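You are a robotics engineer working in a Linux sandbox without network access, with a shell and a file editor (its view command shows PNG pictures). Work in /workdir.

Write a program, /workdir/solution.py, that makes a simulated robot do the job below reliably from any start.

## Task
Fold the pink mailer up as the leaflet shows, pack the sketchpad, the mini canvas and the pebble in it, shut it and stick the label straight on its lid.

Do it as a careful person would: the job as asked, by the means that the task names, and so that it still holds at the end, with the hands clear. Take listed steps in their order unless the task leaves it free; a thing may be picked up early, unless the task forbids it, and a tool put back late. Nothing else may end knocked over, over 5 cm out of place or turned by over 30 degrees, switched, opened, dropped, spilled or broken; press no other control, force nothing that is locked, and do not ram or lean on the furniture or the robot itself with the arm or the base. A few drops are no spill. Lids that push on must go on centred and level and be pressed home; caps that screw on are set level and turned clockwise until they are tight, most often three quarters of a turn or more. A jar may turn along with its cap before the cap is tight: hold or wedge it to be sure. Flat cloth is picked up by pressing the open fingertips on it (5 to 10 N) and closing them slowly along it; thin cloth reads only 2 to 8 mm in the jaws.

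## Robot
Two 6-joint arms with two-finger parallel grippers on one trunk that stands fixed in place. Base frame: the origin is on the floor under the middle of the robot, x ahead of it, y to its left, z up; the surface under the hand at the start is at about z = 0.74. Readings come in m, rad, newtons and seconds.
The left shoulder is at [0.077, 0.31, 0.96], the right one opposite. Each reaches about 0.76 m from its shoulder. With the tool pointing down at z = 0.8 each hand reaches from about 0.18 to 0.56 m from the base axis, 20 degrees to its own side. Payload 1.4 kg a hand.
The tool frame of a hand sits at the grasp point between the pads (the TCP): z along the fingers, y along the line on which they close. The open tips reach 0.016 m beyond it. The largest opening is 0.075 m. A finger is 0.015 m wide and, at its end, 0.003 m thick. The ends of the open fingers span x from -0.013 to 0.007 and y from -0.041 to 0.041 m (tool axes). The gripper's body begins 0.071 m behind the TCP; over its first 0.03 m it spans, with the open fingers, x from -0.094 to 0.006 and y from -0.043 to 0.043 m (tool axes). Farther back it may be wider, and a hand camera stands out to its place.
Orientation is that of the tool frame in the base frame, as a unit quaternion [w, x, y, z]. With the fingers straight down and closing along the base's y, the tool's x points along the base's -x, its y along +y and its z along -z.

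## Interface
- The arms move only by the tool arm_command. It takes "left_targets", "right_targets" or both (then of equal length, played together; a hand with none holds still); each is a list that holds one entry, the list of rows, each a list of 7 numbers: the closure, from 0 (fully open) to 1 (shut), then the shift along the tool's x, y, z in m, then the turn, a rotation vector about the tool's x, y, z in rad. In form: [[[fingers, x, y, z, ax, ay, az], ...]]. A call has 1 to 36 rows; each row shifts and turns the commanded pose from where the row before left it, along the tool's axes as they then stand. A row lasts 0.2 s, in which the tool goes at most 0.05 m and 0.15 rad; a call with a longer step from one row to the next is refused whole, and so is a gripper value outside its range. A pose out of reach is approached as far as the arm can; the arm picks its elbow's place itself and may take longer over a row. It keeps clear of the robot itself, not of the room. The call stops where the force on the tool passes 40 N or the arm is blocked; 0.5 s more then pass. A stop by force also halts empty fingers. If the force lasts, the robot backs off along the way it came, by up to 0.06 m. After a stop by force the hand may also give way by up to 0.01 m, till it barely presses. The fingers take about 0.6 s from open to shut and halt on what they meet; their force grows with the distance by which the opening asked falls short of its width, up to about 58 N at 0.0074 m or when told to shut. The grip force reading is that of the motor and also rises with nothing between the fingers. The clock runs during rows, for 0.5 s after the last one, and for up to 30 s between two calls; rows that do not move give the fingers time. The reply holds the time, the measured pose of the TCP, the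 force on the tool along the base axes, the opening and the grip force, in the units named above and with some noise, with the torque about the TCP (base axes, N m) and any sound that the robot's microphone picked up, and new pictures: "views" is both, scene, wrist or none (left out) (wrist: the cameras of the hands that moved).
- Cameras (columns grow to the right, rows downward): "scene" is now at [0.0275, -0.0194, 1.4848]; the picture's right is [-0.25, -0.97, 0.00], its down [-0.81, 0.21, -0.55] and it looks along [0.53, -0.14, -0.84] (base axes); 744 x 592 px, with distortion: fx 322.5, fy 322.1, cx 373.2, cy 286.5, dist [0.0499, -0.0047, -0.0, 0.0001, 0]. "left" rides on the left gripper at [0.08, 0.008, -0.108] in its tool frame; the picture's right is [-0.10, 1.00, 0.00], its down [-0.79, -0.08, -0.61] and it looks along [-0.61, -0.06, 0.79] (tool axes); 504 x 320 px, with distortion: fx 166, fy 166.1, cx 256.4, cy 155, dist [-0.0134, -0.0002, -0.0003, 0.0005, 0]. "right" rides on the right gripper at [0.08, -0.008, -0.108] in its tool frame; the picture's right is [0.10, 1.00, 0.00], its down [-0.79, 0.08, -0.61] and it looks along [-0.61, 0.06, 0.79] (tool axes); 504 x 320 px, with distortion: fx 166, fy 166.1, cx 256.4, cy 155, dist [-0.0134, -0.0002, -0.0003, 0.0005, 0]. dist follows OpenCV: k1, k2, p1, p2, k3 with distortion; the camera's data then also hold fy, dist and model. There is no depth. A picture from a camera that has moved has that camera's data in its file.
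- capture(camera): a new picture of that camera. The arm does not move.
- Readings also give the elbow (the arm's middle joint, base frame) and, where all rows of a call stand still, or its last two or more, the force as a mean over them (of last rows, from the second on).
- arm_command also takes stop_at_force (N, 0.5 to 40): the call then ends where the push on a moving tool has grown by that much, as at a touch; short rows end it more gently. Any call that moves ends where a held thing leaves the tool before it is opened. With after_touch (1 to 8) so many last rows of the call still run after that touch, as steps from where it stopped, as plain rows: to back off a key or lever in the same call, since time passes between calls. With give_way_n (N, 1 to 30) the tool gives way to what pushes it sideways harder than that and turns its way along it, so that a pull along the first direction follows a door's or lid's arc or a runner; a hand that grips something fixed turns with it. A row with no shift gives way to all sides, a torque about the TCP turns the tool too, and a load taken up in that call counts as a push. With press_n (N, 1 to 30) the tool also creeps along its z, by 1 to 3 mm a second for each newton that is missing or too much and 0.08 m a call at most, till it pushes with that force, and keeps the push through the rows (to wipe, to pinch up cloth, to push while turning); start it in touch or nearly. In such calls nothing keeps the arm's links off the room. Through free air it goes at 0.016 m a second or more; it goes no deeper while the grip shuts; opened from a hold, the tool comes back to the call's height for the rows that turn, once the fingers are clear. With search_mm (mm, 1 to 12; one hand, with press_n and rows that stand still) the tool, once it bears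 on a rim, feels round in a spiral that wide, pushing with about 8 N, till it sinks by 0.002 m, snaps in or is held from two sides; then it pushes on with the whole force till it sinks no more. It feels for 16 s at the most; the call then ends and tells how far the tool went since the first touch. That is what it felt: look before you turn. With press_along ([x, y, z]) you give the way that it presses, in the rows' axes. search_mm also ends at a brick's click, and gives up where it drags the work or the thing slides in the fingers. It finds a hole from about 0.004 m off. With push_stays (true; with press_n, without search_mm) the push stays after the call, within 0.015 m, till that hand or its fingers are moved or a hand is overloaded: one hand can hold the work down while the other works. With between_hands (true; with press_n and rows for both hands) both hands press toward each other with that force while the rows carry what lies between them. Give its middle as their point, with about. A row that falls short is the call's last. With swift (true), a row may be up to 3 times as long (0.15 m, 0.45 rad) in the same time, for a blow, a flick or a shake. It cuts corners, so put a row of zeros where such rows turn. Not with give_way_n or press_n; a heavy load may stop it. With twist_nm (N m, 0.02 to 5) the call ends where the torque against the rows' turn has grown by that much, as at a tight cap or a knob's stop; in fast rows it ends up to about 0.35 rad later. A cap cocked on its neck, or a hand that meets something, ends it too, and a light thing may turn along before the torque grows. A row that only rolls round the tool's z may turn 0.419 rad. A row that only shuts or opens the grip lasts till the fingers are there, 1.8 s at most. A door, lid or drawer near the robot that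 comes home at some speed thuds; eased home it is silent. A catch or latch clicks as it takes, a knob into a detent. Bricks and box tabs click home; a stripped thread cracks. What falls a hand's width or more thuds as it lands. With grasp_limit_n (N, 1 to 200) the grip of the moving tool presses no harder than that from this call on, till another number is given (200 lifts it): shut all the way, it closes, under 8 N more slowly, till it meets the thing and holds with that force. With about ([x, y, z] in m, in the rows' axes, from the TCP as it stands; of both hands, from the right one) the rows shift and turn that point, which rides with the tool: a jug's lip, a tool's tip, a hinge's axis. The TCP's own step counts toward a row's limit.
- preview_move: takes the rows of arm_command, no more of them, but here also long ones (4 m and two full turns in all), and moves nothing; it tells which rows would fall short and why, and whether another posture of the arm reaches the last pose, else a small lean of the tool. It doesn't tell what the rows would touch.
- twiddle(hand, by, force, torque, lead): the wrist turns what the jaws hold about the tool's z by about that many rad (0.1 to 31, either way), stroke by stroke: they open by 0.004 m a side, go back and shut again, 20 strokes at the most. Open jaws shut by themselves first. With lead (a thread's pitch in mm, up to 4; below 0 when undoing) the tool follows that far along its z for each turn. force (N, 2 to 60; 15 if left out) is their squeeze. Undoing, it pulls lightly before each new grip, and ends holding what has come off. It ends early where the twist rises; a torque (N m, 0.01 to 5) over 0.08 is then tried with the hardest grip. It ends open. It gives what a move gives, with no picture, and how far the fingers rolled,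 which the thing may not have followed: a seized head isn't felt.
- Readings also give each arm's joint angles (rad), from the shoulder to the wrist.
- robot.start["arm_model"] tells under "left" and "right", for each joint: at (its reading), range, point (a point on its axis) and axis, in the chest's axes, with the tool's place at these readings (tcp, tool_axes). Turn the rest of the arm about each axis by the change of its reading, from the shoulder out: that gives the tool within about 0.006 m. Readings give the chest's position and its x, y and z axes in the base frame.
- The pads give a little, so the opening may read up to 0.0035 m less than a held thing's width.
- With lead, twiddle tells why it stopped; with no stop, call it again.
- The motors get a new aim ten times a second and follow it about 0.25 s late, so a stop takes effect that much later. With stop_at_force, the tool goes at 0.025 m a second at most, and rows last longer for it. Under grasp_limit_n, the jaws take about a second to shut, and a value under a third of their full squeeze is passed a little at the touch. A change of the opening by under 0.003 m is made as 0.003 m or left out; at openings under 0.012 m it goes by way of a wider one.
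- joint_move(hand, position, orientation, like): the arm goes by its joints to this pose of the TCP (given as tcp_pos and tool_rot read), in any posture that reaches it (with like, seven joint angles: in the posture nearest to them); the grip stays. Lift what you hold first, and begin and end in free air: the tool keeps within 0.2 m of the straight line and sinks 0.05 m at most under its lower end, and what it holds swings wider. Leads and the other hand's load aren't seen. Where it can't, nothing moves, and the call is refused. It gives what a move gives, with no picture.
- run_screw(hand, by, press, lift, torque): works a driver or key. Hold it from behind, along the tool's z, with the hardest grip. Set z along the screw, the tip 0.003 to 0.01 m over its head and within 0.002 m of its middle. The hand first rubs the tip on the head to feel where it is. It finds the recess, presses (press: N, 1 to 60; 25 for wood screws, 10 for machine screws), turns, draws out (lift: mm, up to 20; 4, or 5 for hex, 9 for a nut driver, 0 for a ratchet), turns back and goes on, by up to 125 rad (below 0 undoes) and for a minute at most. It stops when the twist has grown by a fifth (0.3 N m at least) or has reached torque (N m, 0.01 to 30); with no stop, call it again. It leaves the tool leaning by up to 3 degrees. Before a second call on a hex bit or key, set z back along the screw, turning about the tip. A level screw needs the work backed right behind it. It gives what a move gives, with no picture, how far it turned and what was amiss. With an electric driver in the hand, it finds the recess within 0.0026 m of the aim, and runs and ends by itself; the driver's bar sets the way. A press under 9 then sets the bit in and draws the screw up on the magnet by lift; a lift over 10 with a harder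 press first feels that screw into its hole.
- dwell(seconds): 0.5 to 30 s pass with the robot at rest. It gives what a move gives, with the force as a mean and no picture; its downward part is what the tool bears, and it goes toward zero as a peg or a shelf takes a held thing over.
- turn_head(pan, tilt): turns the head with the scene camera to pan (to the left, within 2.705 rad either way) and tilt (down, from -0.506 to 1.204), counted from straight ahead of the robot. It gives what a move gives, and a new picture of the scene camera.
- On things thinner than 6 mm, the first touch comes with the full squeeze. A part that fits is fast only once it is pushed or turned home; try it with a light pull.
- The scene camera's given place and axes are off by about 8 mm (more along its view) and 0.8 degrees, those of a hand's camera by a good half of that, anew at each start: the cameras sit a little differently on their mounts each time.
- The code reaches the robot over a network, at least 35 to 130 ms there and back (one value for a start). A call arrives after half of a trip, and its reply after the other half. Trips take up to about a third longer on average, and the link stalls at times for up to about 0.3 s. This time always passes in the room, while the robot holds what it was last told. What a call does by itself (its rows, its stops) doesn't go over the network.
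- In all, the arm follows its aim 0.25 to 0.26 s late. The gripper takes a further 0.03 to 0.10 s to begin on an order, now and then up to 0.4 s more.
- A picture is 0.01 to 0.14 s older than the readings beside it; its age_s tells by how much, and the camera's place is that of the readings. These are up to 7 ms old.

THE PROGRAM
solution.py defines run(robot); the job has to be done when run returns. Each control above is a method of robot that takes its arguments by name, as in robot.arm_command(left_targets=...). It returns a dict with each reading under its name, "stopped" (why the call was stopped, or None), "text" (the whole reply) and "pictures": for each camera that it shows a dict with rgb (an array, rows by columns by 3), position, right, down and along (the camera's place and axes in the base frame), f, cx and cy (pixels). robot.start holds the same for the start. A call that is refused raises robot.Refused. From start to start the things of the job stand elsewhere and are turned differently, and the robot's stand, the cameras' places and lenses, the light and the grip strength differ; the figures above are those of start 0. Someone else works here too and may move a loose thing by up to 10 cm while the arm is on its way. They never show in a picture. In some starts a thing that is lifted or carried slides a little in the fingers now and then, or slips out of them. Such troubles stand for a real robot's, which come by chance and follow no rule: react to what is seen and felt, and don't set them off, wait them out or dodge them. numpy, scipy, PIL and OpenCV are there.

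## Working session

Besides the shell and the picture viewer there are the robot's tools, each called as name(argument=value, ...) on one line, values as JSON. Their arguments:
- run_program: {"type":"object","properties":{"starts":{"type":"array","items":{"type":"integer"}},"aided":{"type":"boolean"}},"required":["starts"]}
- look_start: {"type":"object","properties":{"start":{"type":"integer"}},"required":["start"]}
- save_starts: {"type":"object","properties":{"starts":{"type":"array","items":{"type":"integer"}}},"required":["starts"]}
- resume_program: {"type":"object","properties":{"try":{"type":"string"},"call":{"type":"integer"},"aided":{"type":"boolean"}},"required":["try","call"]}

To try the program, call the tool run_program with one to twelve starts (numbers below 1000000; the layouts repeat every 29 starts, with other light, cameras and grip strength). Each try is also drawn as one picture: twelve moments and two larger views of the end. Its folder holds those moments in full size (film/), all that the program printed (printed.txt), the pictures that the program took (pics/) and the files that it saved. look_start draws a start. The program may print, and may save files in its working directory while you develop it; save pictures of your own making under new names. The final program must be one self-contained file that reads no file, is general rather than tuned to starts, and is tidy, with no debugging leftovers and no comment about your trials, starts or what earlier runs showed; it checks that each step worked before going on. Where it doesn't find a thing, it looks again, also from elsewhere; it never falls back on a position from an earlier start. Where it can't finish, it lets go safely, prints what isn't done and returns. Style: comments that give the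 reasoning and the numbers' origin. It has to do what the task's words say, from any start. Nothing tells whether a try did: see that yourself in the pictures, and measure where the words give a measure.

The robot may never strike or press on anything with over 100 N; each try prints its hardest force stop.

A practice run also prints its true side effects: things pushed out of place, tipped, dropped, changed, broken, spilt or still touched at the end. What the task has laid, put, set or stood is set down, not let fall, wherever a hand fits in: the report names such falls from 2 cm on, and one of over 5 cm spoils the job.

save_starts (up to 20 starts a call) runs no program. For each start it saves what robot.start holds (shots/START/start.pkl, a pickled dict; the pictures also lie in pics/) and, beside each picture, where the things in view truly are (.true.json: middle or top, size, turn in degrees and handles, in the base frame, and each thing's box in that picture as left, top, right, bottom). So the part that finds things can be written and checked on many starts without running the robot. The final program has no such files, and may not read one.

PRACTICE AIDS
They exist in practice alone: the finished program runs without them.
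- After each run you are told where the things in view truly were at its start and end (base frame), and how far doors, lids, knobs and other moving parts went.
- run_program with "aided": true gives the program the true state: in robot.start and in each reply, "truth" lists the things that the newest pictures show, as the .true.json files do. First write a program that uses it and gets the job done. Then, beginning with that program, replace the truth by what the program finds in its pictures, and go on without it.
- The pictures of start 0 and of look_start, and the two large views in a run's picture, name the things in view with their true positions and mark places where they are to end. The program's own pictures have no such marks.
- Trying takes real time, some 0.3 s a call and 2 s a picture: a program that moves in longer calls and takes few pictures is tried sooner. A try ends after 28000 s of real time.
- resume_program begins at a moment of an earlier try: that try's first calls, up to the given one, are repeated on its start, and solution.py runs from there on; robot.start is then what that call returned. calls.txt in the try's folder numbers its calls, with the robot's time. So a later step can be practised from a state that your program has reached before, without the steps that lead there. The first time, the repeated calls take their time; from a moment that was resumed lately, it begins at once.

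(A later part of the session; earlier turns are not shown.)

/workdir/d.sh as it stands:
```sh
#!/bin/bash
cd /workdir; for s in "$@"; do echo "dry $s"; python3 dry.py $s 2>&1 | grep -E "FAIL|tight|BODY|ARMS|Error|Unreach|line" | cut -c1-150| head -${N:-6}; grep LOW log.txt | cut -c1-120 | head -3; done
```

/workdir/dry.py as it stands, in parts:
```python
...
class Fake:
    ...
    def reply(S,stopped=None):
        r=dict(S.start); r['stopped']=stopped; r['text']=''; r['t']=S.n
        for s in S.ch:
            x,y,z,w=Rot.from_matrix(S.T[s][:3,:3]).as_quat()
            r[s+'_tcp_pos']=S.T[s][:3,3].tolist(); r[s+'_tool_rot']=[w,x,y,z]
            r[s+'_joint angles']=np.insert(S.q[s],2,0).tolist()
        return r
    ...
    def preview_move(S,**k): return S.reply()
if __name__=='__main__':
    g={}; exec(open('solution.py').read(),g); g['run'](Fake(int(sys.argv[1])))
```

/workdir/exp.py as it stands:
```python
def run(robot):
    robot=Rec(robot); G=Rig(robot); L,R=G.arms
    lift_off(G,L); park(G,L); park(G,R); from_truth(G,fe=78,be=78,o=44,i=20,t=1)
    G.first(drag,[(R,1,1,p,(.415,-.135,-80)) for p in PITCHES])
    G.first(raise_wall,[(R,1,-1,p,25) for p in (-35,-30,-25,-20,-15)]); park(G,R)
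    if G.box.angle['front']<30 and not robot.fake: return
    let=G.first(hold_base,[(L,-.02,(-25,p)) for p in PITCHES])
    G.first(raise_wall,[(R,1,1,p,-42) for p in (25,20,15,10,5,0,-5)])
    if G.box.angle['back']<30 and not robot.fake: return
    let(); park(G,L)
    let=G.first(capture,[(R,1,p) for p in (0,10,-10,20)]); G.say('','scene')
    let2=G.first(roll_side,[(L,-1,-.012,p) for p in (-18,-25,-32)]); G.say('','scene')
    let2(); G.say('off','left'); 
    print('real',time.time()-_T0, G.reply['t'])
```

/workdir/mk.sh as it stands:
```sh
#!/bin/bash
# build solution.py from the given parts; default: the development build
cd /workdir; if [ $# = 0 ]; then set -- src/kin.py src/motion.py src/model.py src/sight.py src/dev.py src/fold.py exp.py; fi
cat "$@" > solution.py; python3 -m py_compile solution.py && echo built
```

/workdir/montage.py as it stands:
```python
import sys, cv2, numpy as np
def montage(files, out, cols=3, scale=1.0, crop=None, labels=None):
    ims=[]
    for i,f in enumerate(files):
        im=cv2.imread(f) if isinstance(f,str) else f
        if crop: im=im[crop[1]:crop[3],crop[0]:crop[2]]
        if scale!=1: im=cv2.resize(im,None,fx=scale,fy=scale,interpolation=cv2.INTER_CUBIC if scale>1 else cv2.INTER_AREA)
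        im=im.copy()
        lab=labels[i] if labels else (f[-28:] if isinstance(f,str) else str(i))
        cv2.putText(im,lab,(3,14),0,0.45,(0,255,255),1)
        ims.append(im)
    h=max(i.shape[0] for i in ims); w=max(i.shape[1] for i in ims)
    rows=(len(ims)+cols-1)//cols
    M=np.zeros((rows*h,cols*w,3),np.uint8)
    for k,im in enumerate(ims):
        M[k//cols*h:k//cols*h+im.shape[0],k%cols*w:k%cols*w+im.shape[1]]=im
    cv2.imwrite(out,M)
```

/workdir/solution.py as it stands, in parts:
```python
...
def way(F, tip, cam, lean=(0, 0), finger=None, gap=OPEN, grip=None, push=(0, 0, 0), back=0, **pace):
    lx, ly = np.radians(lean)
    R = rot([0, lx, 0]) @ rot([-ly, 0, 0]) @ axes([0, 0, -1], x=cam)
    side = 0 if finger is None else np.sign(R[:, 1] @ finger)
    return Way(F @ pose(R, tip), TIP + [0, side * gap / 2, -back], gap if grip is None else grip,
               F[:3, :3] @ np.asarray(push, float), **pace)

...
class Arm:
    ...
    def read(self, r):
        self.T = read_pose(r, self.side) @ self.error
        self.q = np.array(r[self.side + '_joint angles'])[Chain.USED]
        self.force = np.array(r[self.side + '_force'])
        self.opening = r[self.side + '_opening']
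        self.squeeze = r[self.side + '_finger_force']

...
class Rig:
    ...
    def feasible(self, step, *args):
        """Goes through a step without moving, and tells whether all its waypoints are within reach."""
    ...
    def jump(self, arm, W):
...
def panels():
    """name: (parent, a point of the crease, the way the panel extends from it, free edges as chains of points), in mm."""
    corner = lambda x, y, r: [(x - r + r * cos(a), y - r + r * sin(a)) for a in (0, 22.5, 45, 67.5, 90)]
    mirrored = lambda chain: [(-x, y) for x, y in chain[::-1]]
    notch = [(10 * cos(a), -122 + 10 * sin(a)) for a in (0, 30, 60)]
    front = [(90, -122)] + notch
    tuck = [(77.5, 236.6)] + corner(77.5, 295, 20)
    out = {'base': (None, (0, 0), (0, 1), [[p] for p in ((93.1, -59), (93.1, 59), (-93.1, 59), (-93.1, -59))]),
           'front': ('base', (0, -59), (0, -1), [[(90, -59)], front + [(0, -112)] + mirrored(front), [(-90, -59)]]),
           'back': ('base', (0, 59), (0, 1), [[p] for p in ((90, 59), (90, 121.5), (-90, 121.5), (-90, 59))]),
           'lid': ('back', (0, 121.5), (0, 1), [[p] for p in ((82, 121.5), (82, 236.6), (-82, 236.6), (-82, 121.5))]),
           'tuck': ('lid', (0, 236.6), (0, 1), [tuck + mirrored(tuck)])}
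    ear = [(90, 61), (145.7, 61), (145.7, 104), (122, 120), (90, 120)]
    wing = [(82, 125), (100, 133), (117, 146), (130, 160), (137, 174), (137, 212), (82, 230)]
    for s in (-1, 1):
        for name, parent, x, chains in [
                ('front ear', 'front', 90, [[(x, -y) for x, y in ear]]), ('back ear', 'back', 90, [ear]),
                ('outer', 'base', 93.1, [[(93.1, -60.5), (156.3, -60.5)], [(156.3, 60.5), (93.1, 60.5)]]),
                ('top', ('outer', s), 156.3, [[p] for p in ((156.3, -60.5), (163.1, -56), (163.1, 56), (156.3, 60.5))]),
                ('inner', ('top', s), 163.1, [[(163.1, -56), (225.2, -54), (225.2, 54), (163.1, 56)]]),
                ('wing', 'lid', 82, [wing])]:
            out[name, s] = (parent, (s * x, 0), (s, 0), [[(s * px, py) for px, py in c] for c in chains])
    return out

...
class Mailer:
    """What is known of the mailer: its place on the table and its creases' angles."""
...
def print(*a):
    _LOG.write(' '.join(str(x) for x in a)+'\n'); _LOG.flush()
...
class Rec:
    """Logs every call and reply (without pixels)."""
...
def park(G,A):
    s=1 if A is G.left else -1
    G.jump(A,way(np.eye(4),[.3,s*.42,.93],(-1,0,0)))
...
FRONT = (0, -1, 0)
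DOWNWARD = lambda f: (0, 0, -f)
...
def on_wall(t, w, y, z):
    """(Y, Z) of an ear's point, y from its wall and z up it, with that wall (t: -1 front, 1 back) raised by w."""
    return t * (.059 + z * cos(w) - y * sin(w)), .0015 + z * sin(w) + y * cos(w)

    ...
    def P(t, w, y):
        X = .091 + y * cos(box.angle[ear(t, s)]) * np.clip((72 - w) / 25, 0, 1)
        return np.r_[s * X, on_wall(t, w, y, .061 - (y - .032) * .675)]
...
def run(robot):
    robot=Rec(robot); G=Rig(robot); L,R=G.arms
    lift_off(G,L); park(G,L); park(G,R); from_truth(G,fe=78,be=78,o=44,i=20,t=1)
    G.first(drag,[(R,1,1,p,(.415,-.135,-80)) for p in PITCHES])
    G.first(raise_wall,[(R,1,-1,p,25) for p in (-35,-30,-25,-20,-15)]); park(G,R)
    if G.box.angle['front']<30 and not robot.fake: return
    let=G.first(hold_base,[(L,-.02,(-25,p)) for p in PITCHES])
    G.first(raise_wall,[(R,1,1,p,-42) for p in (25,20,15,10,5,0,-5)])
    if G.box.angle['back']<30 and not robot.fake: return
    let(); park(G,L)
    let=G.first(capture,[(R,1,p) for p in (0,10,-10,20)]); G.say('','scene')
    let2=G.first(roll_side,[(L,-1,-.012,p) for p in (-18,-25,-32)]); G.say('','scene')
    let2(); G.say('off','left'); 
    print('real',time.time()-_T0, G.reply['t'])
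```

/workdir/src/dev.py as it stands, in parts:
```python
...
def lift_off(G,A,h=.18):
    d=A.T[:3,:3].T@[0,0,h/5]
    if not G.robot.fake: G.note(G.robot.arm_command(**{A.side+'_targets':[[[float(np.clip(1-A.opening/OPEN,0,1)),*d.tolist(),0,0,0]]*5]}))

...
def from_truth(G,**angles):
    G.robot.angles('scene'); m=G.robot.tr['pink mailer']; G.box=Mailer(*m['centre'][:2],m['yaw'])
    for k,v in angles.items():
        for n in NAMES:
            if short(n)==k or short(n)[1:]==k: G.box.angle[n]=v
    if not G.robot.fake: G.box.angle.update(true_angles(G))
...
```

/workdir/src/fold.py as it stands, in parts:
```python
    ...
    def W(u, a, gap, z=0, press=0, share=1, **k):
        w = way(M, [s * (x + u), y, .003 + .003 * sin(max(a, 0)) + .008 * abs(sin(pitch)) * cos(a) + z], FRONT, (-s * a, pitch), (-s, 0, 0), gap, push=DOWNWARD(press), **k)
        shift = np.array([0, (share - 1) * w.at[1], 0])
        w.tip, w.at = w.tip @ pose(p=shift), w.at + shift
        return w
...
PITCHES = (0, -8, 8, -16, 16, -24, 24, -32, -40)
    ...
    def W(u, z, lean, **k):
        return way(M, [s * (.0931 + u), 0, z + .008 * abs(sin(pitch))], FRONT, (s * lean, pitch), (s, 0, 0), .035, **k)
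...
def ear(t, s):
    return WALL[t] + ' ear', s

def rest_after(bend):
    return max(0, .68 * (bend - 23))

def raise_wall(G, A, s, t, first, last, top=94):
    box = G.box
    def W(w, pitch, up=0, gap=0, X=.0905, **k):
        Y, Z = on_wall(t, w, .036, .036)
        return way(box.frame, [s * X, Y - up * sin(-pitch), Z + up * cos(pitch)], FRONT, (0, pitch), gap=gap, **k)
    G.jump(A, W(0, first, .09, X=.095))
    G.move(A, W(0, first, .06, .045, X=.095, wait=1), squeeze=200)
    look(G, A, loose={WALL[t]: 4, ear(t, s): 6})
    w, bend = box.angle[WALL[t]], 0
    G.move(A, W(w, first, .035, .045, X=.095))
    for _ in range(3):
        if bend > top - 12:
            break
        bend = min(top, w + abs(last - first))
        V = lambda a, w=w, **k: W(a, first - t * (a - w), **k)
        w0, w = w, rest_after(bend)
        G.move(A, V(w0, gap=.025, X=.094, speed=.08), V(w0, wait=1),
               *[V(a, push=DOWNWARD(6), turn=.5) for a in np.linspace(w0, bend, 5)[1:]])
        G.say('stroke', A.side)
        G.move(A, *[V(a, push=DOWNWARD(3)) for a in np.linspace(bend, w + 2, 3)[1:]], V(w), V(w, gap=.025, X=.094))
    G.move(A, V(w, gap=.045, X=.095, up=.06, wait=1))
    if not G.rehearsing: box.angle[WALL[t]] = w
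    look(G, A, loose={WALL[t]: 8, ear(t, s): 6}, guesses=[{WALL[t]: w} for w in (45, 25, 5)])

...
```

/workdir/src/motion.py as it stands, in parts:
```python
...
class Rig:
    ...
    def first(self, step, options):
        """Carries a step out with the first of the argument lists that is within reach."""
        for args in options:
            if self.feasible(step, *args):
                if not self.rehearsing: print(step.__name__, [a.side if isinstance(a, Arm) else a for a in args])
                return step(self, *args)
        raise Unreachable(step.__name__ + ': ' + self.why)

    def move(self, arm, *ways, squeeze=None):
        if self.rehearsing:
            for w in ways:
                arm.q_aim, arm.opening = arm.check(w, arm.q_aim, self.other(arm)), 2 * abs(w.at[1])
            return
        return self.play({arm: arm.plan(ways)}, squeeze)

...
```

```bash
cd /workdir; nproc; cat > feas.py <<'E'
import sys,os,itertools
from multiprocessing import Pool
import dry
g={}; exec(open('solution.py').read(),g); globals().update({k:v for k,v in g.items() if k not in('print','__builtins__')})
def setup(p):
    robot=Rec(dry.Fake(7,False)); G=Rig(robot); L,R=G.arms; park(G,L); park(G,R); G.box=Mailer(*p)
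    for s in (-1,1):
        G.box.angle.update({('front ear',s):78,('back ear',s):78,('outer',s):44,('inner',s):20})
    return G,L,R
def span(G,A,s,t):
    def one(G,w,pitch):
        Y,Z=on_wall(t,w,.036,.036)
        G.jump(A,way(G.box.frame,[s*.0905,Y,Z],FRONT,(0,pitch),gap=0,push=DOWNWARD(6)))
    a=[p for p in range(-60,61,5) if G.feasible(one,0,p)]; b=[p for p in range(-60,61,5) if G.feasible(one,90,p)]
    if not a or not b: return '-'
    return '%d..%d'%((min(a),max(b)) if t<0 else (max(a),min(b)))
def job(p):
    G,L,R=setup(p)
    return '%s front R %s L %s back R %s L %s'%(p,span(G,R,1,-1),span(G,L,-1,-1),span(G,R,1,1),span(G,L,-1,1))
if __name__=='__main__':
    with Pool(4) as P:
        for r in P.map(job,[(x,y,a) for x in (.37,.41) for y in (-.14,-.2) for a in (-70,-90,-110,-125)]): print(r)
E
time timeout 500 python3 feas.py
```

```text
2
(0.37, -0.14, -70) front R -40..30 L -10..35 back R 5..-60 L 5..-55
(0.37, -0.14, -90) front R -20..35 L -30..15 back R 15..-60 L -15..-60
(0.37, -0.14, -110) front R -15..45 L -40..0 back R 25..-55 L -25..-60
(0.37, -0.14, -125) front R -15..60 L -55..-5 back R 35..-55 L -30..-60
(0.37, -0.2, -70) front R -40..35 L -5..15 back R 10..-60 L -15..-55
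(0.37, -0.2, -90) front R -20..35 L -30..0 back R 15..-60 L -25..-60
(0.37, -0.2, -110) front R -20..45 L -40..-10 back R 25..-55 L -35..-60
(0.37, -0.2, -125) front R -15..55 L -55..-15 back R 30..-55 L -40..-60
(0.41, -0.14, -70) front R -50..25 L -35..20 back R 0..-60 L -10..-60
(0.41, -0.14, -90) front R -40..30 L -40..5 back R 5..-60 L -20..-60
(0.41, -0.14, -110) front R -35..40 L -50..-5 back R 15..-60 L -30..-60
(0.41, -0.14, -125) front R -40..50 L -60..-10 back R 25..-60 L -35..-60
(0.41, -0.2, -70) front R -55..25 L -35..0 back R 0..-60 L -25..-60
(0.41, -0.2, -90) front R -40..30 L -40..-10 back R 5..-60 L -35..-60
(0.41, -0.2, -110) front R -35..40 L -50..-15 back R 15..-60 L -40..-60
(0.41, -0.2, -125) front R -35..45 L -60..-20 back R 25..-60 L -45..-60
real	0m12.766s
user	0m24.993s
sys	0m0.151s
```

```bash
cd /workdir; sed -i 's/(.415,-.135,-80)/(.39,-.13,-105)/' exp.py; ./mk.sh; MAILER=.39,-.13,-105 timeout 200 ./d.sh 7; grep -v '^ \.' log.txt | cut -c1-150 | grep -v 'm=\['; grep -h "m=" runs/032*/log.txt | head -2 | cut -c1-200;  grep -h "^look" runs/032*/log.txt | head -3 | cut -c1-200
```

```text
built
dry 7
9 r tcp [ 0.33  -0.207  0.789] q [0.18 0.76 1.72 1.02 1.41 0.4 ] wrist [ 0.45 -0.23  1.  ]  BODY 0.007
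41 l tcp [ 0.401 -0.039  0.812] q [0.82 0.73 1.52 0.5  1.8  0.51] wrist [ 0.35 -0.01  1.05]  ARMS 0.014
42 l tcp [ 0.396 -0.042  0.902] q [0.83 0.62 1.34 0.8  1.79 0.52] wrist [ 0.35 -0.01  1.14]  ARMS 0.012
drag ['right', 1, 1, 0, (0.39, -0.13, -105)]
raise_wall ['right', 1, -1, -20, 25]
hold_base ['left', -0.02, (-25, -8)]
raise_wall ['right', 1, 1, 5, -42]
capture ['right', 1, 0]
roll_side ['left', -1, -0.012, -25]
real 1.2751708030700684 42
pulled LBE=79 LFE=77 LOW=41 RBE=77 RFE=80 RIW=19 ROW=42 RWT=1 m=[415 -137 741]/-79.0/0
look7 r  232/48 dm[-1 1 -1] E[-0 -0 0][-1 -0 -1] 
look9 r  234/42 dm[-1 1 -2] E[0 -0 1][-1 -0 -1] 
look15 r  283/62 dm[0 -2 -2] E[-1 -0 1][0 -1 -0] Rbe=79(80)
```

```bash
cd /workdir; python3 - <<'E'
s=open('src/fold.py').read()
s=s.replace("""    G.jump(A, W(0, first, .09, X=.095))
    G.move(A, W(0, first, .06, .045, X=.095, wait=1), squeeze=200)
""","""    G.jump(A, W(0, -5, .09, X=.095))
    G.move(A, W(0, -5, .06, .045, X=.095, wait=1), squeeze=200)
""").replace("""G.move(A, W(w, first, .035, .045, X=.095))""","""G.move(A, W(w, first / 2, .035, .045, X=.095))""")
s=s.replace("""    G.move(A, V(w, gap=.045, X=.095, up=.06, wait=1))
""","""    G.move(A, V(w, gap=.045, X=.095, up=.03), W(w, -5, .06, .045, X=.095, wait=1))
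""")
open('src/fold.py','w').write(s)
E
./mk.sh; MAILER=.39,-.13,-105 timeout 200 ./d.sh 7; grep -v '^ \.' log.txt | cut -c1-150 | grep -v 'm=\['
```

```text
built
dry 7
9 r tcp [ 0.33  -0.207  0.789] q [0.18 0.76 1.72 1.02 1.41 0.4 ] wrist [ 0.45 -0.23  1.  ]  BODY 0.006
41 l tcp [ 0.401 -0.039  0.812] q [0.82 0.73 1.52 0.5  1.8  0.51] wrist [ 0.35 -0.01  1.05]  ARMS 0.014
42 l tcp [ 0.396 -0.042  0.902] q [0.83 0.62 1.34 0.8  1.79 0.52] wrist [ 0.35 -0.01  1.14]  ARMS 0.012
drag ['right', 1, 1, 0, (0.39, -0.13, -105)]
raise_wall ['right', 1, -1, -20, 25]
hold_base ['left', -0.02, (-25, -8)]
raise_wall ['right', 1, 1, 15, -42]
capture ['right', 1, 0]
roll_side ['left', -1, -0.012, -25]
real 1.1739718914031982 42
```

resume_program(try="028_start7", call=122, aided=true)

```text
start 7: the program ran to its end; ended at 334 s after 42 calls; force stops 0; side effects: mailer is still touched; picture: runs/033_start7/film.png
truly, at the start (base frame, m): pink mailer middle [0.429, -0.146, 0.741], turned -77.0 degrees; sketchpad middle [0.447, 0.382, 0.754], turned -40.0 degrees; pink mailer inside top [0.433, -0.145, 0.743], turned -77.0 degrees; mini canvas middle [0.537, 0.363, 0.754], turned -124.0 degrees; pebble middle [0.487, 0.3, 0.755], turned 52.0 degrees; label middle [0.614, 0.251, 0.821], turned -128.0 degrees; pink mailer left front ear middle [0.316, -0.053, 0.741], turned to -0.0 degrees (shut 90.0, open 0.0); pink mailer left wall top middle [0.394, 0.01, 0.741], turned to 0.0 degrees (shut 90.0, open 0.0); pink mailer left inner wall middle [0.386, 0.043, 0.741], turned to 0.0 degrees (shut 90.0, open 0.0); pink mailer left outer wall middle [0.401, -0.024, 0.741], turned to -0.0 degrees (shut 90.0, open 0.0); pink mailer front wall middle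 [0.341, -0.166, 0.741], turned to 0.0 degrees (shut 90.0, open 0.0); pink mailer left back ear middle [0.49, -0.013, 0.741], turned to 0.0 degrees (shut 90.0, open 0.0); pink mailer back wall middle [0.518, -0.126, 0.741], turned to -0.0 degrees (shut 90.0, open 0.0); pink mailer right front ear middle [0.368, -0.279, 0.741], turned to -0.0 degrees (shut 90.0, open 0.0); pink mailer left lid wing middle [0.581, -0.003, 0.741], turned to 0.0 degrees (shut 90.0, open 0.0); pink mailer right outer wall middle [0.457, -0.268, 0.741], turned to -0.0 degrees (shut 90.0, open 0.0)
truly, at the end (base frame, m): pink mailer middle [0.389, -0.136, 0.741], turned -107.0 degrees; sketchpad middle [0.447, 0.382, 0.754], turned -40.0 degrees; pink mailer inside top [0.393, -0.138, 0.743], turned -107.0 degrees; mini canvas middle [0.537, 0.363, 0.754], turned -124.0 degrees; label middle [0.614, 0.251, 0.821], turned -128.0 degrees; pink mailer left outer wall middle [0.423, -0.022, 0.759], turned to 33.6 degrees (shut 90.0, open 0.0); pink mailer right back ear middle [0.434, -0.249, 0.778], turned to 79.9 degrees (shut 90.0, open 0.0); pink mailer left front ear middle [0.347, -0.024, 0.779], turned to 76.9 degrees (shut 90.0, open 0.0); pink mailer front wall middle [0.306, -0.112, 0.757], turned to 30.0 degrees (shut 90.0, open 0.0); pink mailer back wall middle [0.473, -0.162, 0.755], turned to 24.6 degrees (shut 90.0, open 0.0); pink mailer right inner wall middle [0.343, -0.29, 0.816], turned to 18.9 degrees (shut 90.0, open 0.0); pink mailer left back ear middle [0.492, -0.061, 0.775], turned to 62.7 degrees (shut 90.0, open 0.0); pink mailer right wall top middle [0.348, -0.273, 0.786], turned to 0.9 degrees (shut 90.0, open 0.0); pink mailer left wall top middle [0.431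, 0.006, 0.778], turned to 0.9 degrees (shut 90.0, open 0.0); pink mailer right outer wall middle [0.355, -0.248, 0.763], turned to 41.9 degrees (shut 90.0, open 0.0); pink mailer right lid wing middle [0.521, -0.286, 0.791], turned to 0.4 degrees (shut 90.0, open 0.0)
truly, parts that move: pink mailer left front ear turns from 90 (shut) to 0 (open) degrees: -0 at the start, -0 to 77.4 on the way, 76.9 at the end; pink mailer left wall top turns from 90 (shut) to 0 (open) degrees: 0 at the start, 0 to 1.3 on the way, 0.9 at the end; pink mailer left inner wall turns from 90 (shut) to 0 (open) degrees: 0 at the start, 0 to 21.3 on the way, 20.8 at the end; pink mailer left outer wall turns from 90 (shut) to 0 (open) degrees: -0 at the start, -0 to 44.1 on the way, 33.6 at the end; pink mailer front wall turns from 90 (shut) to 0 (open) degrees: 0 at the start, 0 to 66.4 on the way, 30 at the end; pink mailer left back ear turns from 90 (shut) to 0 (open) degrees: 0 at the start, 0 to 79.3 on the way, 62.7 at the end; pink mailer back wall turns from 90 (shut) to 0 (open) degrees: -0 at the start, -0.2 to 68.8 on the way, 24.6 at the end; pink mailer right front ear turns from 90 (shut) to 0 (open) degrees: -0 at the start, -0 to 89.9 on the way, 80.2 at the end
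```

```bash
cd /workdir; cut -c1-130 $(ls -d runs/*|tail -1)/log.txt
```

```text
 .2 l [-551 67 191] e [1 -1 1] [-1 -0 -0] F [1 1 2] g0.0/43  
 .3 r [242 -203 190] e [0 3 0] [0 -0 -0] F [-0 -0 0] g34.8/0  
drag ['right', 1, 1, -8, (0.39, -0.13, -105)]
 .5 r [94 86 122] e [-1 1 4] [0 -0 1] F [-0 -3 -1] g34.8/0  
 .6 r [95 81 103] e [-0 -3 -4] [-1 0 0] F [-1 -2 0] g49.8/0  
look7 r  230/54 dm[-1 1 -1] E[-0 -0 0][-1 -0 -1] 
 .8 r [92 82 107] e [1 2 1] [-0 -0 -0] F [0 0 -1] g40.1/0  
look9 r  236/28 dm[1 1 -1] E[0 -0 1][-1 0 -1] 
raise_wall ['right', 1, -1, -20, 25]
 .10 r [90 -102 127] e [-1 2 -0] [0 0 -0] F [0 1 -0] g40.1/0  
 .11 r [93 -104 95] e [2 -2 -2] [-0 -0 -0] F [1 -0 1] g45.0/0  
look12 r  322/77 dm[-0 -3 -1] E[-0 1 0][-1 -0 -1] front=2(0) Rfe=79(78)
 .13 r [97 -100 74] e [1 1 1] [0 0 -0] F [-2 1 0] g45.0/0  
 .14 r [91 -60 60] e [-3 3 7] [1 1 -1] F [1 -1 9] g1.9/56  
stroke FW=42 LBE=79 LFE=77 LOW=41 RBE=80 RFE=88 RIW=19 ROW=42 RWT=1 m=[393 -135 742]/-102.0/0
 .16 r [97 -92 46] e [1 -3 -0] [-0 0 -0] F [-1 1 -0] g24.9/0  
 .17 r [90 -51 57] e [1 -0 6] [-0 -0 -0] F [1 -1 9] g2.1/56  
stroke FW=56 LBE=79 LFE=77 LOW=41 RBE=80 RFE=89 RIW=19 ROW=42 RWT=1 m=[392 -140 741]/-102.0/0
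 .19 r [93 -83 49] e [2 -1 -1] [-0 -0 0] F [-0 0 -0] g25.1/0  
 .20 r [90 -43 53] e [2 0 5] [0 -0 -0] F [-1 0 8] g2.1/57  
stroke FW=66 LFE=77 LOW=41 RBE=80 RFE=90 RIW=19 ROW=42 RWT=1 m=[392 -141 742]/-102.0/0
 .22 r [91 -78 52] e [1 -2 0] [-0 0 0] F [-1 0 -0] g25.1/0  
 .23 r [91 -82 110] e [0 -0 -1] [-0 -0 0] F [-0 -1 -0] g45.0/0  
look24 r  328/54 dm[-2 -1 -1] E[0 2 -0][-1 0 -1] front=31(30) Rfe=79(80)
 .25 r [291 -33 189] e [-1 -1 -1] [0 -0 -0] F [-1 -1 -1] g45.0/0  
hold_base ['left', -0.02, (-25, -8)]
 .26 l [-15 -0 159] e [4 1 5] [1 -0 -1] F [-2 -1 0] g0.0/44  
 .27 l [-20 -3 3] e [-1 -2 -1] [-1 0 0] F [0 1 17] g0.0/43  
raise_wall ['right', 1, 1, 15, -42]
 .28 r [96 83 129] e [-2 -1 2] [0 0 1] F [-1 0 -1] g45.0/0  
 .29 r [100 84 96] e [2 -2 -1] [-0 -0 -0] F [0 -2 0] g45.0/0  
look30 r  187/41 dm[-1 1 -1] E[0 1 -0][-1 0 -1] back=-0(0) Rbe=80(80)
 .31 r [96 95 73] e [-0 -1 1] [0 0 -0] F [1 -2 0] g45.0/0  
 .32 r [89 63 54] e [1 2 2] [0 2 -3] F [1 3 6] g2.1/56  
stroke BW=40 FW=30 LBE=65 LFE=77 LOW=41 RBE=87 RIW=19 ROW=42 RWT=1 m=[387 -137 741]/-108.0/0
 .34 r [89 90 47] e [1 -0 -2] [0 0 -0] F [-1 -0 0] g25.3/0  
 .35 r [90 47 56] e [-1 5 12] [2 1 -2] F [2 -7 19] g1.9/56  
stroke BW=58 FW=30 LBE=63 LFE=77 LOW=41 RBE=87 RIW=19 ROW=42 RWT=1 m=[388 -136 741]/-108.0/0
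 .37 r [91 78 54] e [-0 2 2] [1 0 -0] F [-1 1 0] g24.9/0  
 .38 r [89 34 46] e [-3 4 11] [1 1 -1] F [2 -4 16] g2.1/56  
stroke BW=69 FW=30 LBE=58 LFE=77 LOW=34 RBE=87 RFE=80 RIW=19 ROW=42 RWT=1 m=[389 -136 741]/-107.0/0
 .40 r [93 68 53] e [0 2 1] [0 0 -1] F [0 -0 0] g25.1/0  
 .41 r [96 60 110] e [1 -0 -2] [-0 0 -0] F [-1 1 0] g45.0/0  
look42 r  162/62 dm[-1 0 1] E[-1 0 -0][-1 0 -2] back=23(25) Lbe=79(63) Lo=42(34) Rbe=80(80)
```

View /workdir/runs/033_start7/film.png

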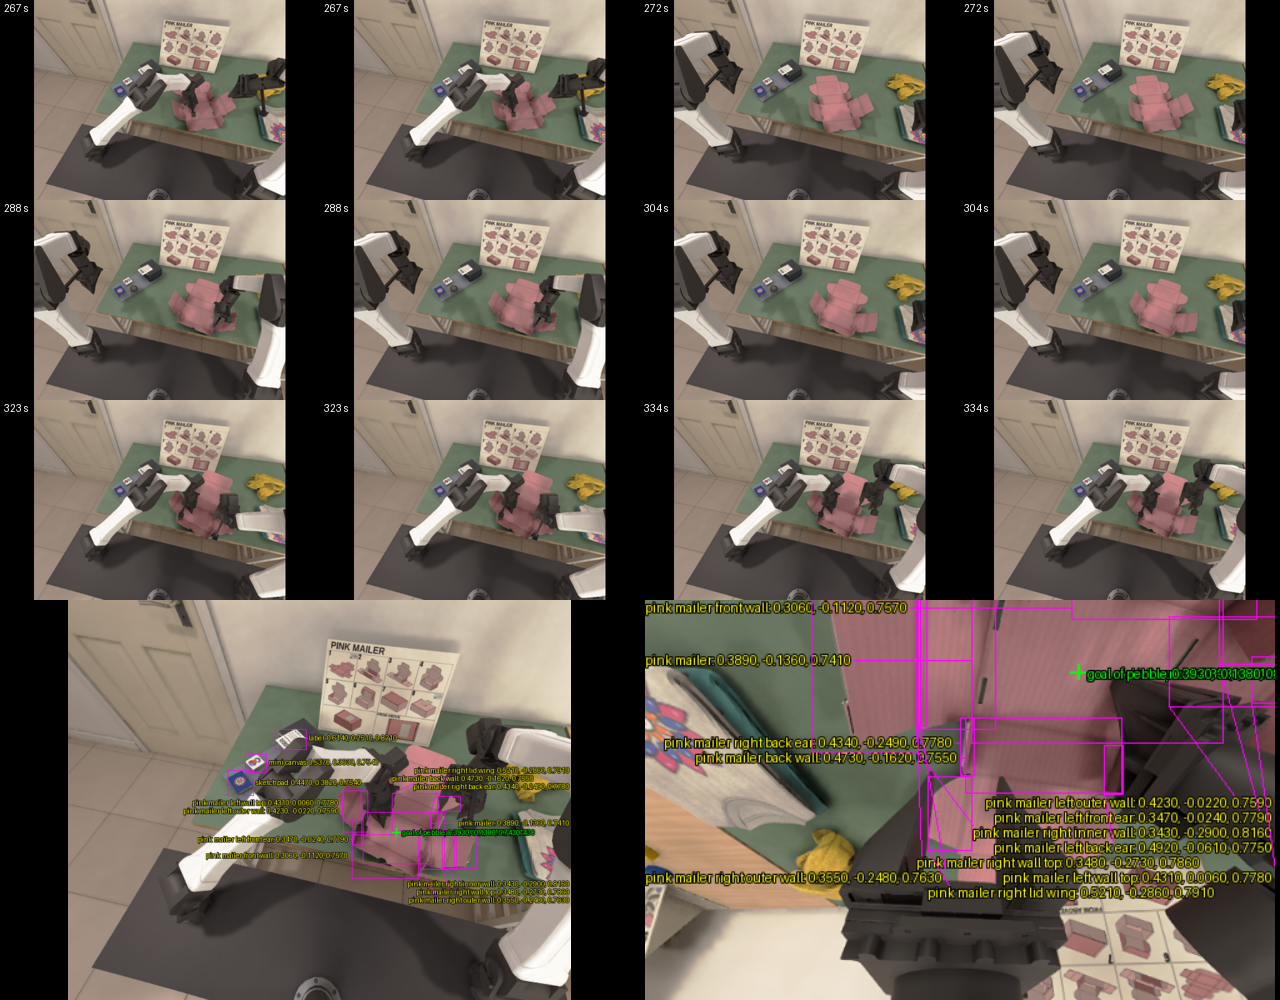

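```bash
cd /workdir
python3 - <<'E'
s=open('src/fold.py').read()
s=s.replace("def raise_wall(G, A, s, t, first, last, top=94):","def raise_wall(G, A, s, t, first, last, top=98):").replace("w0, w = w, rest_after(bend)","w0, w = w, rest_after(bend - 4)").replace("if bend > top - 12:","if bend > top - 6:")
open('src/fold.py','w').write(s)
E
cat > exp.py <<'E'
def run(robot):
    robot=Rec(robot); G=Rig(robot); L,R=G.arms
    lift_off(G,L); park(G,L); park(G,R); from_truth(G,fe=78,be=78,o=44,i=20,t=1)
    G.first(drag,[(R,1,1,p,(.405,-.12,-128)) for p in PITCHES])
    G.first(raise_wall,[(R,1,-1,p,27) for p in (-40,-35,-30,-25,-20,-15)])
    if G.box.angle['front']<35 and not robot.fake: return
    G.first(raise_wall,[(R,1,1,p,-42) for p in (35,30,25,20,15,10,5,0,-5)])
    if G.box.angle['back']<35 and not robot.fake: return
    let=G.first(capture,[(R,1,p) for p in (0,10,-10,20)]); G.say('','scene')
    let2=G.first(roll_side,[(L,-1,-.012,p) for p in (-18,-25,-32)]); G.say('','scene')
    let2(); G.say('off','left'); 
    print('real',time.time()-_T0, G.reply['t'])
E
./mk.sh; MAILER=.415,-.137,-79 timeout 200 ./d.sh 7; grep -v '^ \.' log.txt | cut -c1-150 | grep -v 'm=\['
```

```text
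built
dry 7
9 r tcp [ 0.319 -0.168  0.79 ] q [0.19 0.68 1.87 0.88 1.27 0.8 ] wrist [ 0.43 -0.23  0.99]  BODY 0.004
11 r tcp [ 0.328 -0.175  0.787] q [0.17 0.71 1.82 0.9  1.27 0.77] wrist [ 0.44 -0.24  0.99]  BODY 0.015
31 l tcp [ 0.425 -0.025  0.75 ] q [0.73 0.93 1.4  0.47 1.59 0.06] wrist [ 0.4  -0.    0.99]  ARMS 0.013
drag ['right', 1, 1, -8, (0.405, -0.12, -128)]
raise_wall ['right', 1, -1, -20, 27]
raise_wall ['right', 1, 1, 30, -42]
capture ['right', 1, 0]
roll_side ['left', -1, -0.012, -25]
real 1.0339484214782715 35
```

```bash
cd /workdir; python3 - <<'E'
s=open('exp.py').read()
s=s.replace("(.405,-.12,-128)) for p in PITCHES])","(.435,-.13,-105)) for p in PITCHES])")
s=s.replace("    G.first(raise_wall,[(R,1,1,p,-42)","    G.first(drag,[(R,1,1,p,(.40,-.12,-128)) for p in PITCHES])\n    G.first(raise_wall,[(R,1,1,p,-42)")
open('exp.py','w').write(s)
E
./mk.sh; MAILER=.415,-.137,-79 timeout 200 ./d.sh 7; grep -v '^ \.' log.txt | cut -c1-150 | grep -v 'm=\['
```

```text
built
dry 7
9 r tcp [ 0.376 -0.208  0.785] q [0.15 0.95 1.39 1.19 1.41 0.37] wrist [ 0.51 -0.23  0.99]  BODY 0.006
34 l tcp [ 0.42  -0.025  0.751] q [0.74 0.92 1.42 0.46 1.59 0.06] wrist [ 0.39 -0.    0.99]  ARMS 0.013
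drag ['right', 1, 1, -8, (0.435, -0.13, -105)]
raise_wall ['right', 1, -1, -20, 27]
drag ['right', 1, 1, 0, (0.4, -0.12, -128)]
raise_wall ['right', 1, 1, 30, -42]
capture ['right', 1, 0]
roll_side ['left', -1, -0.012, -25]
real 1.587829828262329 38
```

```bash
cd /workdir; python3 - <<'E'
s=open('src/motion.py').read()
s=s.replace("""                return step(self, *args)
        raise""","""                return step(self, *args)
            if self.robot.fake and not self.rehearsing: print('  no', [a for a in args if not isinstance(a, Arm)], self.why)
        raise""")
open('src/motion.py','w').write(s)
E
./mk.sh; MAILER=.415,-.137,-79 timeout 200 ./d.sh 7; grep -v '^ \.' log.txt | cut -c1-150 | grep -v 'm=\['
```

```text
built
dry 7
9 r tcp [ 0.376 -0.208  0.785] q [0.15 0.95 1.39 1.19 1.41 0.37] wrist [ 0.51 -0.23  0.99]  BODY 0.006
34 l tcp [ 0.42  -0.025  0.751] q [0.74 0.92 1.42 0.46 1.59 0.06] wrist [ 0.39 -0.    0.99]  ARMS 0.013
  no [1, 1, 0, (0.435, -0.13, -105)] joint limit
drag ['right', 1, 1, -8, (0.435, -0.13, -105)]
  no [1, -1, -40, 27] trunk
  no [1, -1, -35, 27] trunk
  no [1, -1, -30, 27] trunk
  no [1, -1, -25, 27] trunk
raise_wall ['right', 1, -1, -20, 27]
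drag ['right', 1, 1, 0, (0.4, -0.12, -128)]
  no [1, 1, 35, -42] joint limit
raise_wall ['right', 1, 1, 30, -42]
capture ['right', 1, 0]
  no [-1, -0.012, -18] left hand: [0.526 0.068 0.907]
roll_side ['left', -1, -0.012, -25]
real 1.4817194938659668 38
```

```bash
cd /workdir; python3 - <<'E'
s=open('exp.py').read()
s=s.replace("(.435,-.13,-105)) for p in PITCHES])","(.425,-.135,-80)) for p in PITCHES])").replace("(R,1,-1,p,27)","(R,1,-1,p,25)")
open('exp.py','w').write(s)
E
./mk.sh; MAILER=.415,-.137,-79 timeout 200 ./d.sh 7; grep -v '^ \.' log.txt | cut -c1-150 | grep -v 'm=\['
```

```text
built
dry 7
13 r tcp [ 0.435 -0.226  0.769] q [0.19 1.25 0.83 1.44 1.56 0.01] wrist [ 0.56 -0.2   0.97] tight
34 l tcp [ 0.42  -0.025  0.751] q [0.74 0.92 1.42 0.46 1.59 0.06] wrist [ 0.39 -0.    0.99]  ARMS 0.013
  no [1, 1, 0, (0.425, -0.135, -80)] joint limit
drag ['right', 1, 1, -8, (0.425, -0.135, -80)]
  no [1, -1, -40, 25] right hand: [ 0.426 -0.227  0.791]
  no [1, -1, -35, 25] right hand: [ 0.43  -0.226  0.786]
raise_wall ['right', 1, -1, -30, 25]
  no [1, 1, 0, (0.4, -0.12, -128)] right hand: [ 0.525 -0.214  0.874]
drag ['right', 1, 1, -8, (0.4, -0.12, -128)]
  no [1, 1, 35, -42] joint limit
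raise_wall ['right', 1, 1, 30, -42]
capture ['right', 1, 0]
  no [-1, -0.012, -18] left hand: [0.526 0.068 0.907]
roll_side ['left', -1, -0.012, -25]
real 1.4174635410308838 38
```

resume_program(try="028_start7", call=122, aided=true)

```text
start 7: the program ran to its end; ended at 362 s after 65 calls; force stops 0; side effects: mailer right back ear is still touched; mailer right side is still touched; picture: runs/034_start7/film.png
truly, at the start (base frame, m): pink mailer middle [0.429, -0.146, 0.741], turned -77.0 degrees; sketchpad middle [0.447, 0.382, 0.754], turned -40.0 degrees; pink mailer inside top [0.433, -0.145, 0.743], turned -77.0 degrees; mini canvas middle [0.537, 0.363, 0.754], turned -124.0 degrees; pebble middle [0.487, 0.3, 0.755], turned 52.0 degrees; label middle [0.614, 0.251, 0.821], turned -128.0 degrees; pink mailer left front ear middle [0.316, -0.053, 0.741], turned to -0.0 degrees (shut 90.0, open 0.0); pink mailer left wall top middle [0.394, 0.01, 0.741], turned to 0.0 degrees (shut 90.0, open 0.0); pink mailer left inner wall middle [0.386, 0.043, 0.741], turned to 0.0 degrees (shut 90.0, open 0.0); pink mailer left outer wall middle [0.401, -0.024, 0.741], turned to -0.0 degrees (shut 90.0, open 0.0); pink mailer front wall middle [0.341, -0.166, 0.741], turned to 0.0 degrees (shut 90.0, open 0.0); pink mailer left back ear middle [0.49, -0.013, 0.741], turned to 0.0 degrees (shut 90.0, open 0.0); pink mailer back wall middle [0.518, -0.126, 0.741], turned to -0.0 degrees (shut 90.0, open 0.0); pink mailer right front ear middle [0.368, -0.279, 0.741], turned to -0.0 degrees (shut 90.0, open 0.0); pink mailer left lid wing middle [0.581, -0.003, 0.741], turned to 0.0 degrees (shut 90.0, open 0.0); pink mailer right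 outer wall middle [0.457, -0.268, 0.741], turned to -0.0 degrees (shut 90.0, open 0.0)
truly, at the end (base frame, m): pink mailer middle [0.486, -0.166, 0.767], turned 159.0 degrees; pink mailer inside top [0.485, -0.17, 0.767], turned 159.0 degrees; pink mailer right back ear middle [0.353, -0.204, 0.758], turned to 38.4 degrees (shut 90.0, open 0.0); pink mailer right wall top middle [0.342, -0.128, 0.801], turned to 0.3 degrees (shut 90.0, open 0.0); pink mailer right outer wall middle [0.372, -0.13, 0.783], turned to 34.1 degrees (shut 90.0, open 0.0); pink mailer right inner wall middle [0.318, -0.131, 0.825], turned to 18.3 degrees (shut 90.0, open 0.0); pink mailer right front ear middle [0.406, -0.092, 0.83], turned to 63.9 degrees (shut 90.0, open 0.0); pink mailer right lid wing middle [0.326, -0.291, 0.742], turned to 0.8 degrees (shut 90.0, open 0.0); pink mailer front wall middle [0.509, -0.107, 0.823], turned to 44.6 degrees (shut 90.0, open 0.0); pink mailer back wall middle [0.456, -0.245, 0.741], turned to 26.2 degrees (shut 90.0, open 0.0); pink mailer lid middle [0.424, -0.328, 0.742], turned to 0.0 degrees (shut 90.0, open 0.0); pink mailer left front ear middle [0.589, -0.164, 0.83], turned to 77.7 degrees (shut 90.0, open 0.0); pink mailer left back ear middle [0.545, -0.278, 0.767], turned to 79.4 degrees (shut 90.0, open 0.0); pink mailer tuck flap middle [0.394, -0.407, 0.742], turned to 0.2 degrees (shut 90.0, open 0.0); pink mailer left lid wing middle [0.522, -0.366, 0.742], turned to 0.3 degrees (shut 90.0, open 0.0); pink mailer left outer wall middle [0.594, -0.217, 0.785], turned to 38.1 degrees (shut 90.0, open 0.0)
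truly, parts that move: pink mailer left front ear turns from 90 (shut) to 0 (open) degrees: -0 at the start, -0 to 77.8 on the way, 77.7 at the end; pink mailer left wall top turns from 90 (shut) to 0 (open) degrees: 0 at the start, 0 to 1.3 on the way, 0.9 at the end; pink mailer left inner wall turns from 90 (shut) to 0 (open) degrees: 0 at the start, 0 to 21.3 on the way, 21 at the end; pink mailer left outer wall turns from 90 (shut) to 0 (open) degrees: -0 at the start, -0 to 44.1 on the way, 38.1 at the end; pink mailer front wall turns from 90 (shut) to 0 (open) degrees: 0 at the start, 0 to 86.8 on the way, 44.6 at the end; pink mailer left back ear turns from 90 (shut) to 0 (open) degrees: 0 at the start, 0 to 87.4 on the way, 79.4 at the end; pink mailer back wall turns from 90 (shut) to 0 (open) degrees: -0 at the start, -0.1 to 91.5 on the way, 26.2 at the end; pink mailer right front ear turns from 90 (shut) to 0 (open) degrees: -0 at the start, -0 to 95.4 on the way, 63.9 at the end
```

```bash
cd /workdir; cut -c1-130 $(ls -d runs/*|tail -1)/log.txt | tail -n +8
```

```text
look9 r  232/42 dm[-1 1 -1] E[0 -0 1][-1 -0 -1] 
raise_wall ['right', 1, -1, -25, 25]
 .10 r [91 -104 125] e [-1 1 -2] [-0 0 -0] F [0 1 -0] g40.1/0  
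 .11 r [92 -104 96] e [1 -2 -1] [-0 0 -0] F [0 -1 1] g45.0/0  
look12 r  319/78 dm[-1 -3 -1] E[-0 1 0][-1 -1 -1] front=2(0) Rfe=80(78)
 .13 r [97 -105 73] e [1 -1 0] [-0 -0 -0] F [0 1 -0] g45.0/0  
 .14 r [90 -54 62] e [-0 5 9] [1 -0 -0] F [-0 -1 11] g1.9/56  
stroke FW=48 LBE=79 LFE=77 LOW=40 RBE=80 RFE=89 RIW=19 ROW=42 RWT=1 m=[431 -139 741]/-78.0/0
 .16 r [93 -94 45] e [-0 -3 -1] [-0 0 -0] F [0 -0 -1] g24.9/0  
 .17 r [87 -46 58] e [0 1 9] [0 -1 0] F [-0 -2 8] g1.9/56  
stroke FW=64 LBE=79 LFE=77 LOW=40 RBE=80 RFE=90 RIW=19 ROW=42 RWT=1 m=[432 -143 742]/-78.0/0
 .19 r [90 -83 50] e [-0 -1 -0] [-0 -0 0] F [-0 1 0] g24.9/0  
 .20 r [87 -37 52] e [0 0 8] [0 -1 0] F [0 -2 8] g1.9/57  
stroke FW=76 LFE=77 LOW=40 RBE=80 RFE=90 RIW=19 ROW=42 RWT=1 m=[431 -143 741]/-78.0/0
 .22 r [90 -77 51] e [-0 -2 -1] [-0 -0 0] F [-0 1 -1] g24.9/0  
 .23 r [91 -81 111] e [0 -2 -1] [-0 -0 1] F [-1 -1 -0] g44.8/0  
look24 r  323/59 dm[-3 -0 -1] E[0 1 -0][-1 -1 -1] front=36(35) Rfe=80(80)
drag ['right', 1, 1, -8, (0.4, -0.12, -128)]
 .25 r [95 81 123] e [-1 -0 4] [0 -0 0] F [-0 1 -0] g44.8/0  
 .26 r [97 79 105] e [1 -1 -1] [-0 -0 0] F [1 1 1] g50.0/0  
look27 r  250/34 dm[-2 2 -1] E[0 1 0][-1 -0 -1] 
 .28 r [95 77 107] e [1 0 0] [0 -0 -0] F [0 0 -2] g40.1/0  
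look29 r  247/35 dm[3 3 -1] E[0 1 -0][-1 0 -1] 
raise_wall ['right', 1, 1, 30, -42]
 .30 r [92 86 129] e [0 -1 2] [1 0 -0] F [2 -2 0] g40.1/0  
 .31 r [93 89 95] e [1 -0 -2] [-0 -0 -0] F [-1 1 1] g45.0/0  
look32 r  236/35 dm[2 3 -1] E[0 1 -0][-1 1 -1] back=-1(0) Rbe=79(80)
 .33 r [93 104 71] e [1 -0 0] [0 0 -0] F [0 -1 -1] g45.0/0  
 .34 r [87 37 51] e [-1 -1 3] [-0 1 0] F [-0 -2 9] g2.1/56  
stroke BW=70 FW=35 LBE=79 RBE=90 RFE=80 RIW=19 ROW=42 RWT=1 m=[398 -124 741]/-126.0/0
 .36 r [91 73 53] e [-1 -0 2] [0 0 0] F [-0 0 0] g25.1/0  
 .37 r [87 22 36] e [-3 2 4] [1 1 0] F [-0 -1 9] g2.1/56  
stroke BW=92 FW=35 LBE=87 RBE=89 RFE=80 RIW=19 ROW=42 RWT=1 m=[399 -123 741]/-126.0/0
 .39 r [92 58 54] e [-1 1 2] [0 0 -0] F [1 0 0] g25.1/0  
 .40 r [94 53 113] e [0 0 1] [-0 -0 0] F [0 1 -0] g45.0/0  
look41 r  218/69 dm[1 3 -1] E[-0 1 -1][-1 1 -1] back=37(38) Rbe=80(80)
capture ['right', 1, 0]
 .42 r [93 -33 143] e [-3 -0 -1] [-0 0 -0] F [-1 1 0] g45.0/0  
 .43 r [97 -68 99] e [1 -0 -1] [-0 -0 0] F [1 1 0] g75.0/0  
look44 r  258/111 dm[-1 -1 -1] E[-1 1 -1][-1 -0 -1] front=45(35) back=38(38) Rfe=76(80) Rbe=79(80)
 .45 r [90 -12 52] e [-2 5 -2] [1 0 -0] F [1 1 6] g74.7/0  
front BW=38 FW=87 LBE=80 RBE=80 RFE=95 RIW=19 ROW=42 RWT=1 m=[399 -123 741]/-126.0/0
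 .47 r [130 80 26] e [2 -1 -27] [-1 -0 0] F [0 0 1] g25.1/0  
both BW=32 FW=44 RBE=35 RFE=53 RIW=18 RLW=1 ROW=31 m=[485 -149 772]/165.0/32
 BW=32 FW=44 RBE=35 RFE=53 RIW=18 RLW=1 ROW=31 m=[485 -149 772]/165.0/32
roll_side ['left', -1, -0.012, -25]
 .50 l [22 -206 152] e [1 1 -2] [-0 0 -0] F [3 1 -0] g0.0/43  
 .51 l [31 -186 143] e [1 -0 -3] [0 -1 0] F [0 -0 0] g58.0/0  
look52 l BAD 24/186 dm[-87 25 -292] E[0 0 0][0 0 0] front=88(43) back=88(32) Lo=40 Li=21 Rfe=86(53) Rbe=86(35) Ro=42(31)
 .53 l [90 -56 60] e [4 -9 -11] [-2 -1 0] F [-2 -1 0] g58.0/0  
level BW=32 FW=48 LFE=78 RBE=35 RFE=50 RIW=18 RLW=1 ROW=31 m=[486 -150 773]/165.0/32
 .55 l [82 -101 11] e [9 -13 -14] [-2 -2 1] F [-1 -2 1] g19.9/0  
down BW=18 FW=71 LFE=78 RBE=34 RFE=64 RIW=18 RLW=1 ROW=32 m=[487 -151 758]/163.0/16
 .57 l [84 -103 10] e [11 -11 -12] [-2 -3 1] F [0 -2 1] g0.0/43  
shut BW=19 FW=59 LFE=78 RBE=34 RFE=64 RIW=18 RLW=1 ROW=32 m=[487 -153 759]/163.0/17
 .59 l [88 -100 4] e [16 -12 -18] [-2 -4 1] F [-2 -0 10] g0.0/44  
pushed BW=17 FW=62 LFE=78 RBE=34 RFE=64 RIW=18 RLW=1 ROW=32 m=[486 -151 756]/163.0/15
 .61 l [85 -98 47] e [1 -1 -3] [-0 -0 0] F [1 -0 -1] g12.9/0  
eased BW=26 FW=45 LFE=78 RBE=38 RFE=64 RIW=18 RLW=1 ROW=34 m=[486 -165 767]/159.0/26
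 BW=26 FW=45 LBE=79 LFE=78 LOW=38 RBE=38 RFE=64 RIW=18 RLW=1 ROW=34 m=[486 -165 767]/159.0/26
 .64 l [84 -99 138] e [-0 -1 -2] [-0 -0 -0] F [1 -0 -1] g30.0/0  
off BW=26 FW=45 LBE=79 LFE=78 RBE=38 RFE=64 RIW=18 RLW=1 ROW=34 m=[486 -166 767]/159.0/26
real 140.02982783317566 362.0
```

```bash
cd /workdir; ls runs/034_start7/pics | tr '\n' ' '; ls runs/034_start7
```

```text
159_right.json 159_right.png 163_scene.json 163_scene.png 166_right.json 166_right.png 168_right.json 168_right.png 171_right.json 171_right.png 175_right.json 175_right.png 178_right.json 178_right.png 181_right.json 181_right.png 185_right.json 185_right.png 188_right.json 188_right.png 190_right.json 190_right.png 193_right.json 193_right.png 197_right.json 197_right.png 200_right.json 200_right.png 203_right.json 203_right.png 206_right.json 206_right.png 209_right.json 209_right.png 211_right.json 211_right.png 212_scene.json 212_scene.png 215_left.json 215_left.png 217_left.json 217_left.png 219_left.json 219_left.png 221_left.json 221_left.png 223_left.json 223_left.png 225_left.json 225_left.png 226_scene.json 226_scene.png 228_left.json 228_left.png calls.txt
film
film.png
log.txt
look007.jpg
look009.jpg
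look012.jpg
look024.jpg
look027.jpg
look029.jpg
look032.jpg
look041.jpg
look044.jpg
look052.jpg
pics
printed.txt
rec.pkl
solution.py
trace.pkl
```

```bash
cd /workdir; p=runs/034_start7/pics; python3 -c "
from montage import montage
montage(['$p/203_right.png','$p/206_right.png','$p/209_right.png','$p/211_right.png'],'m1.png',2,1.25)"
```

```text
(no output)
```

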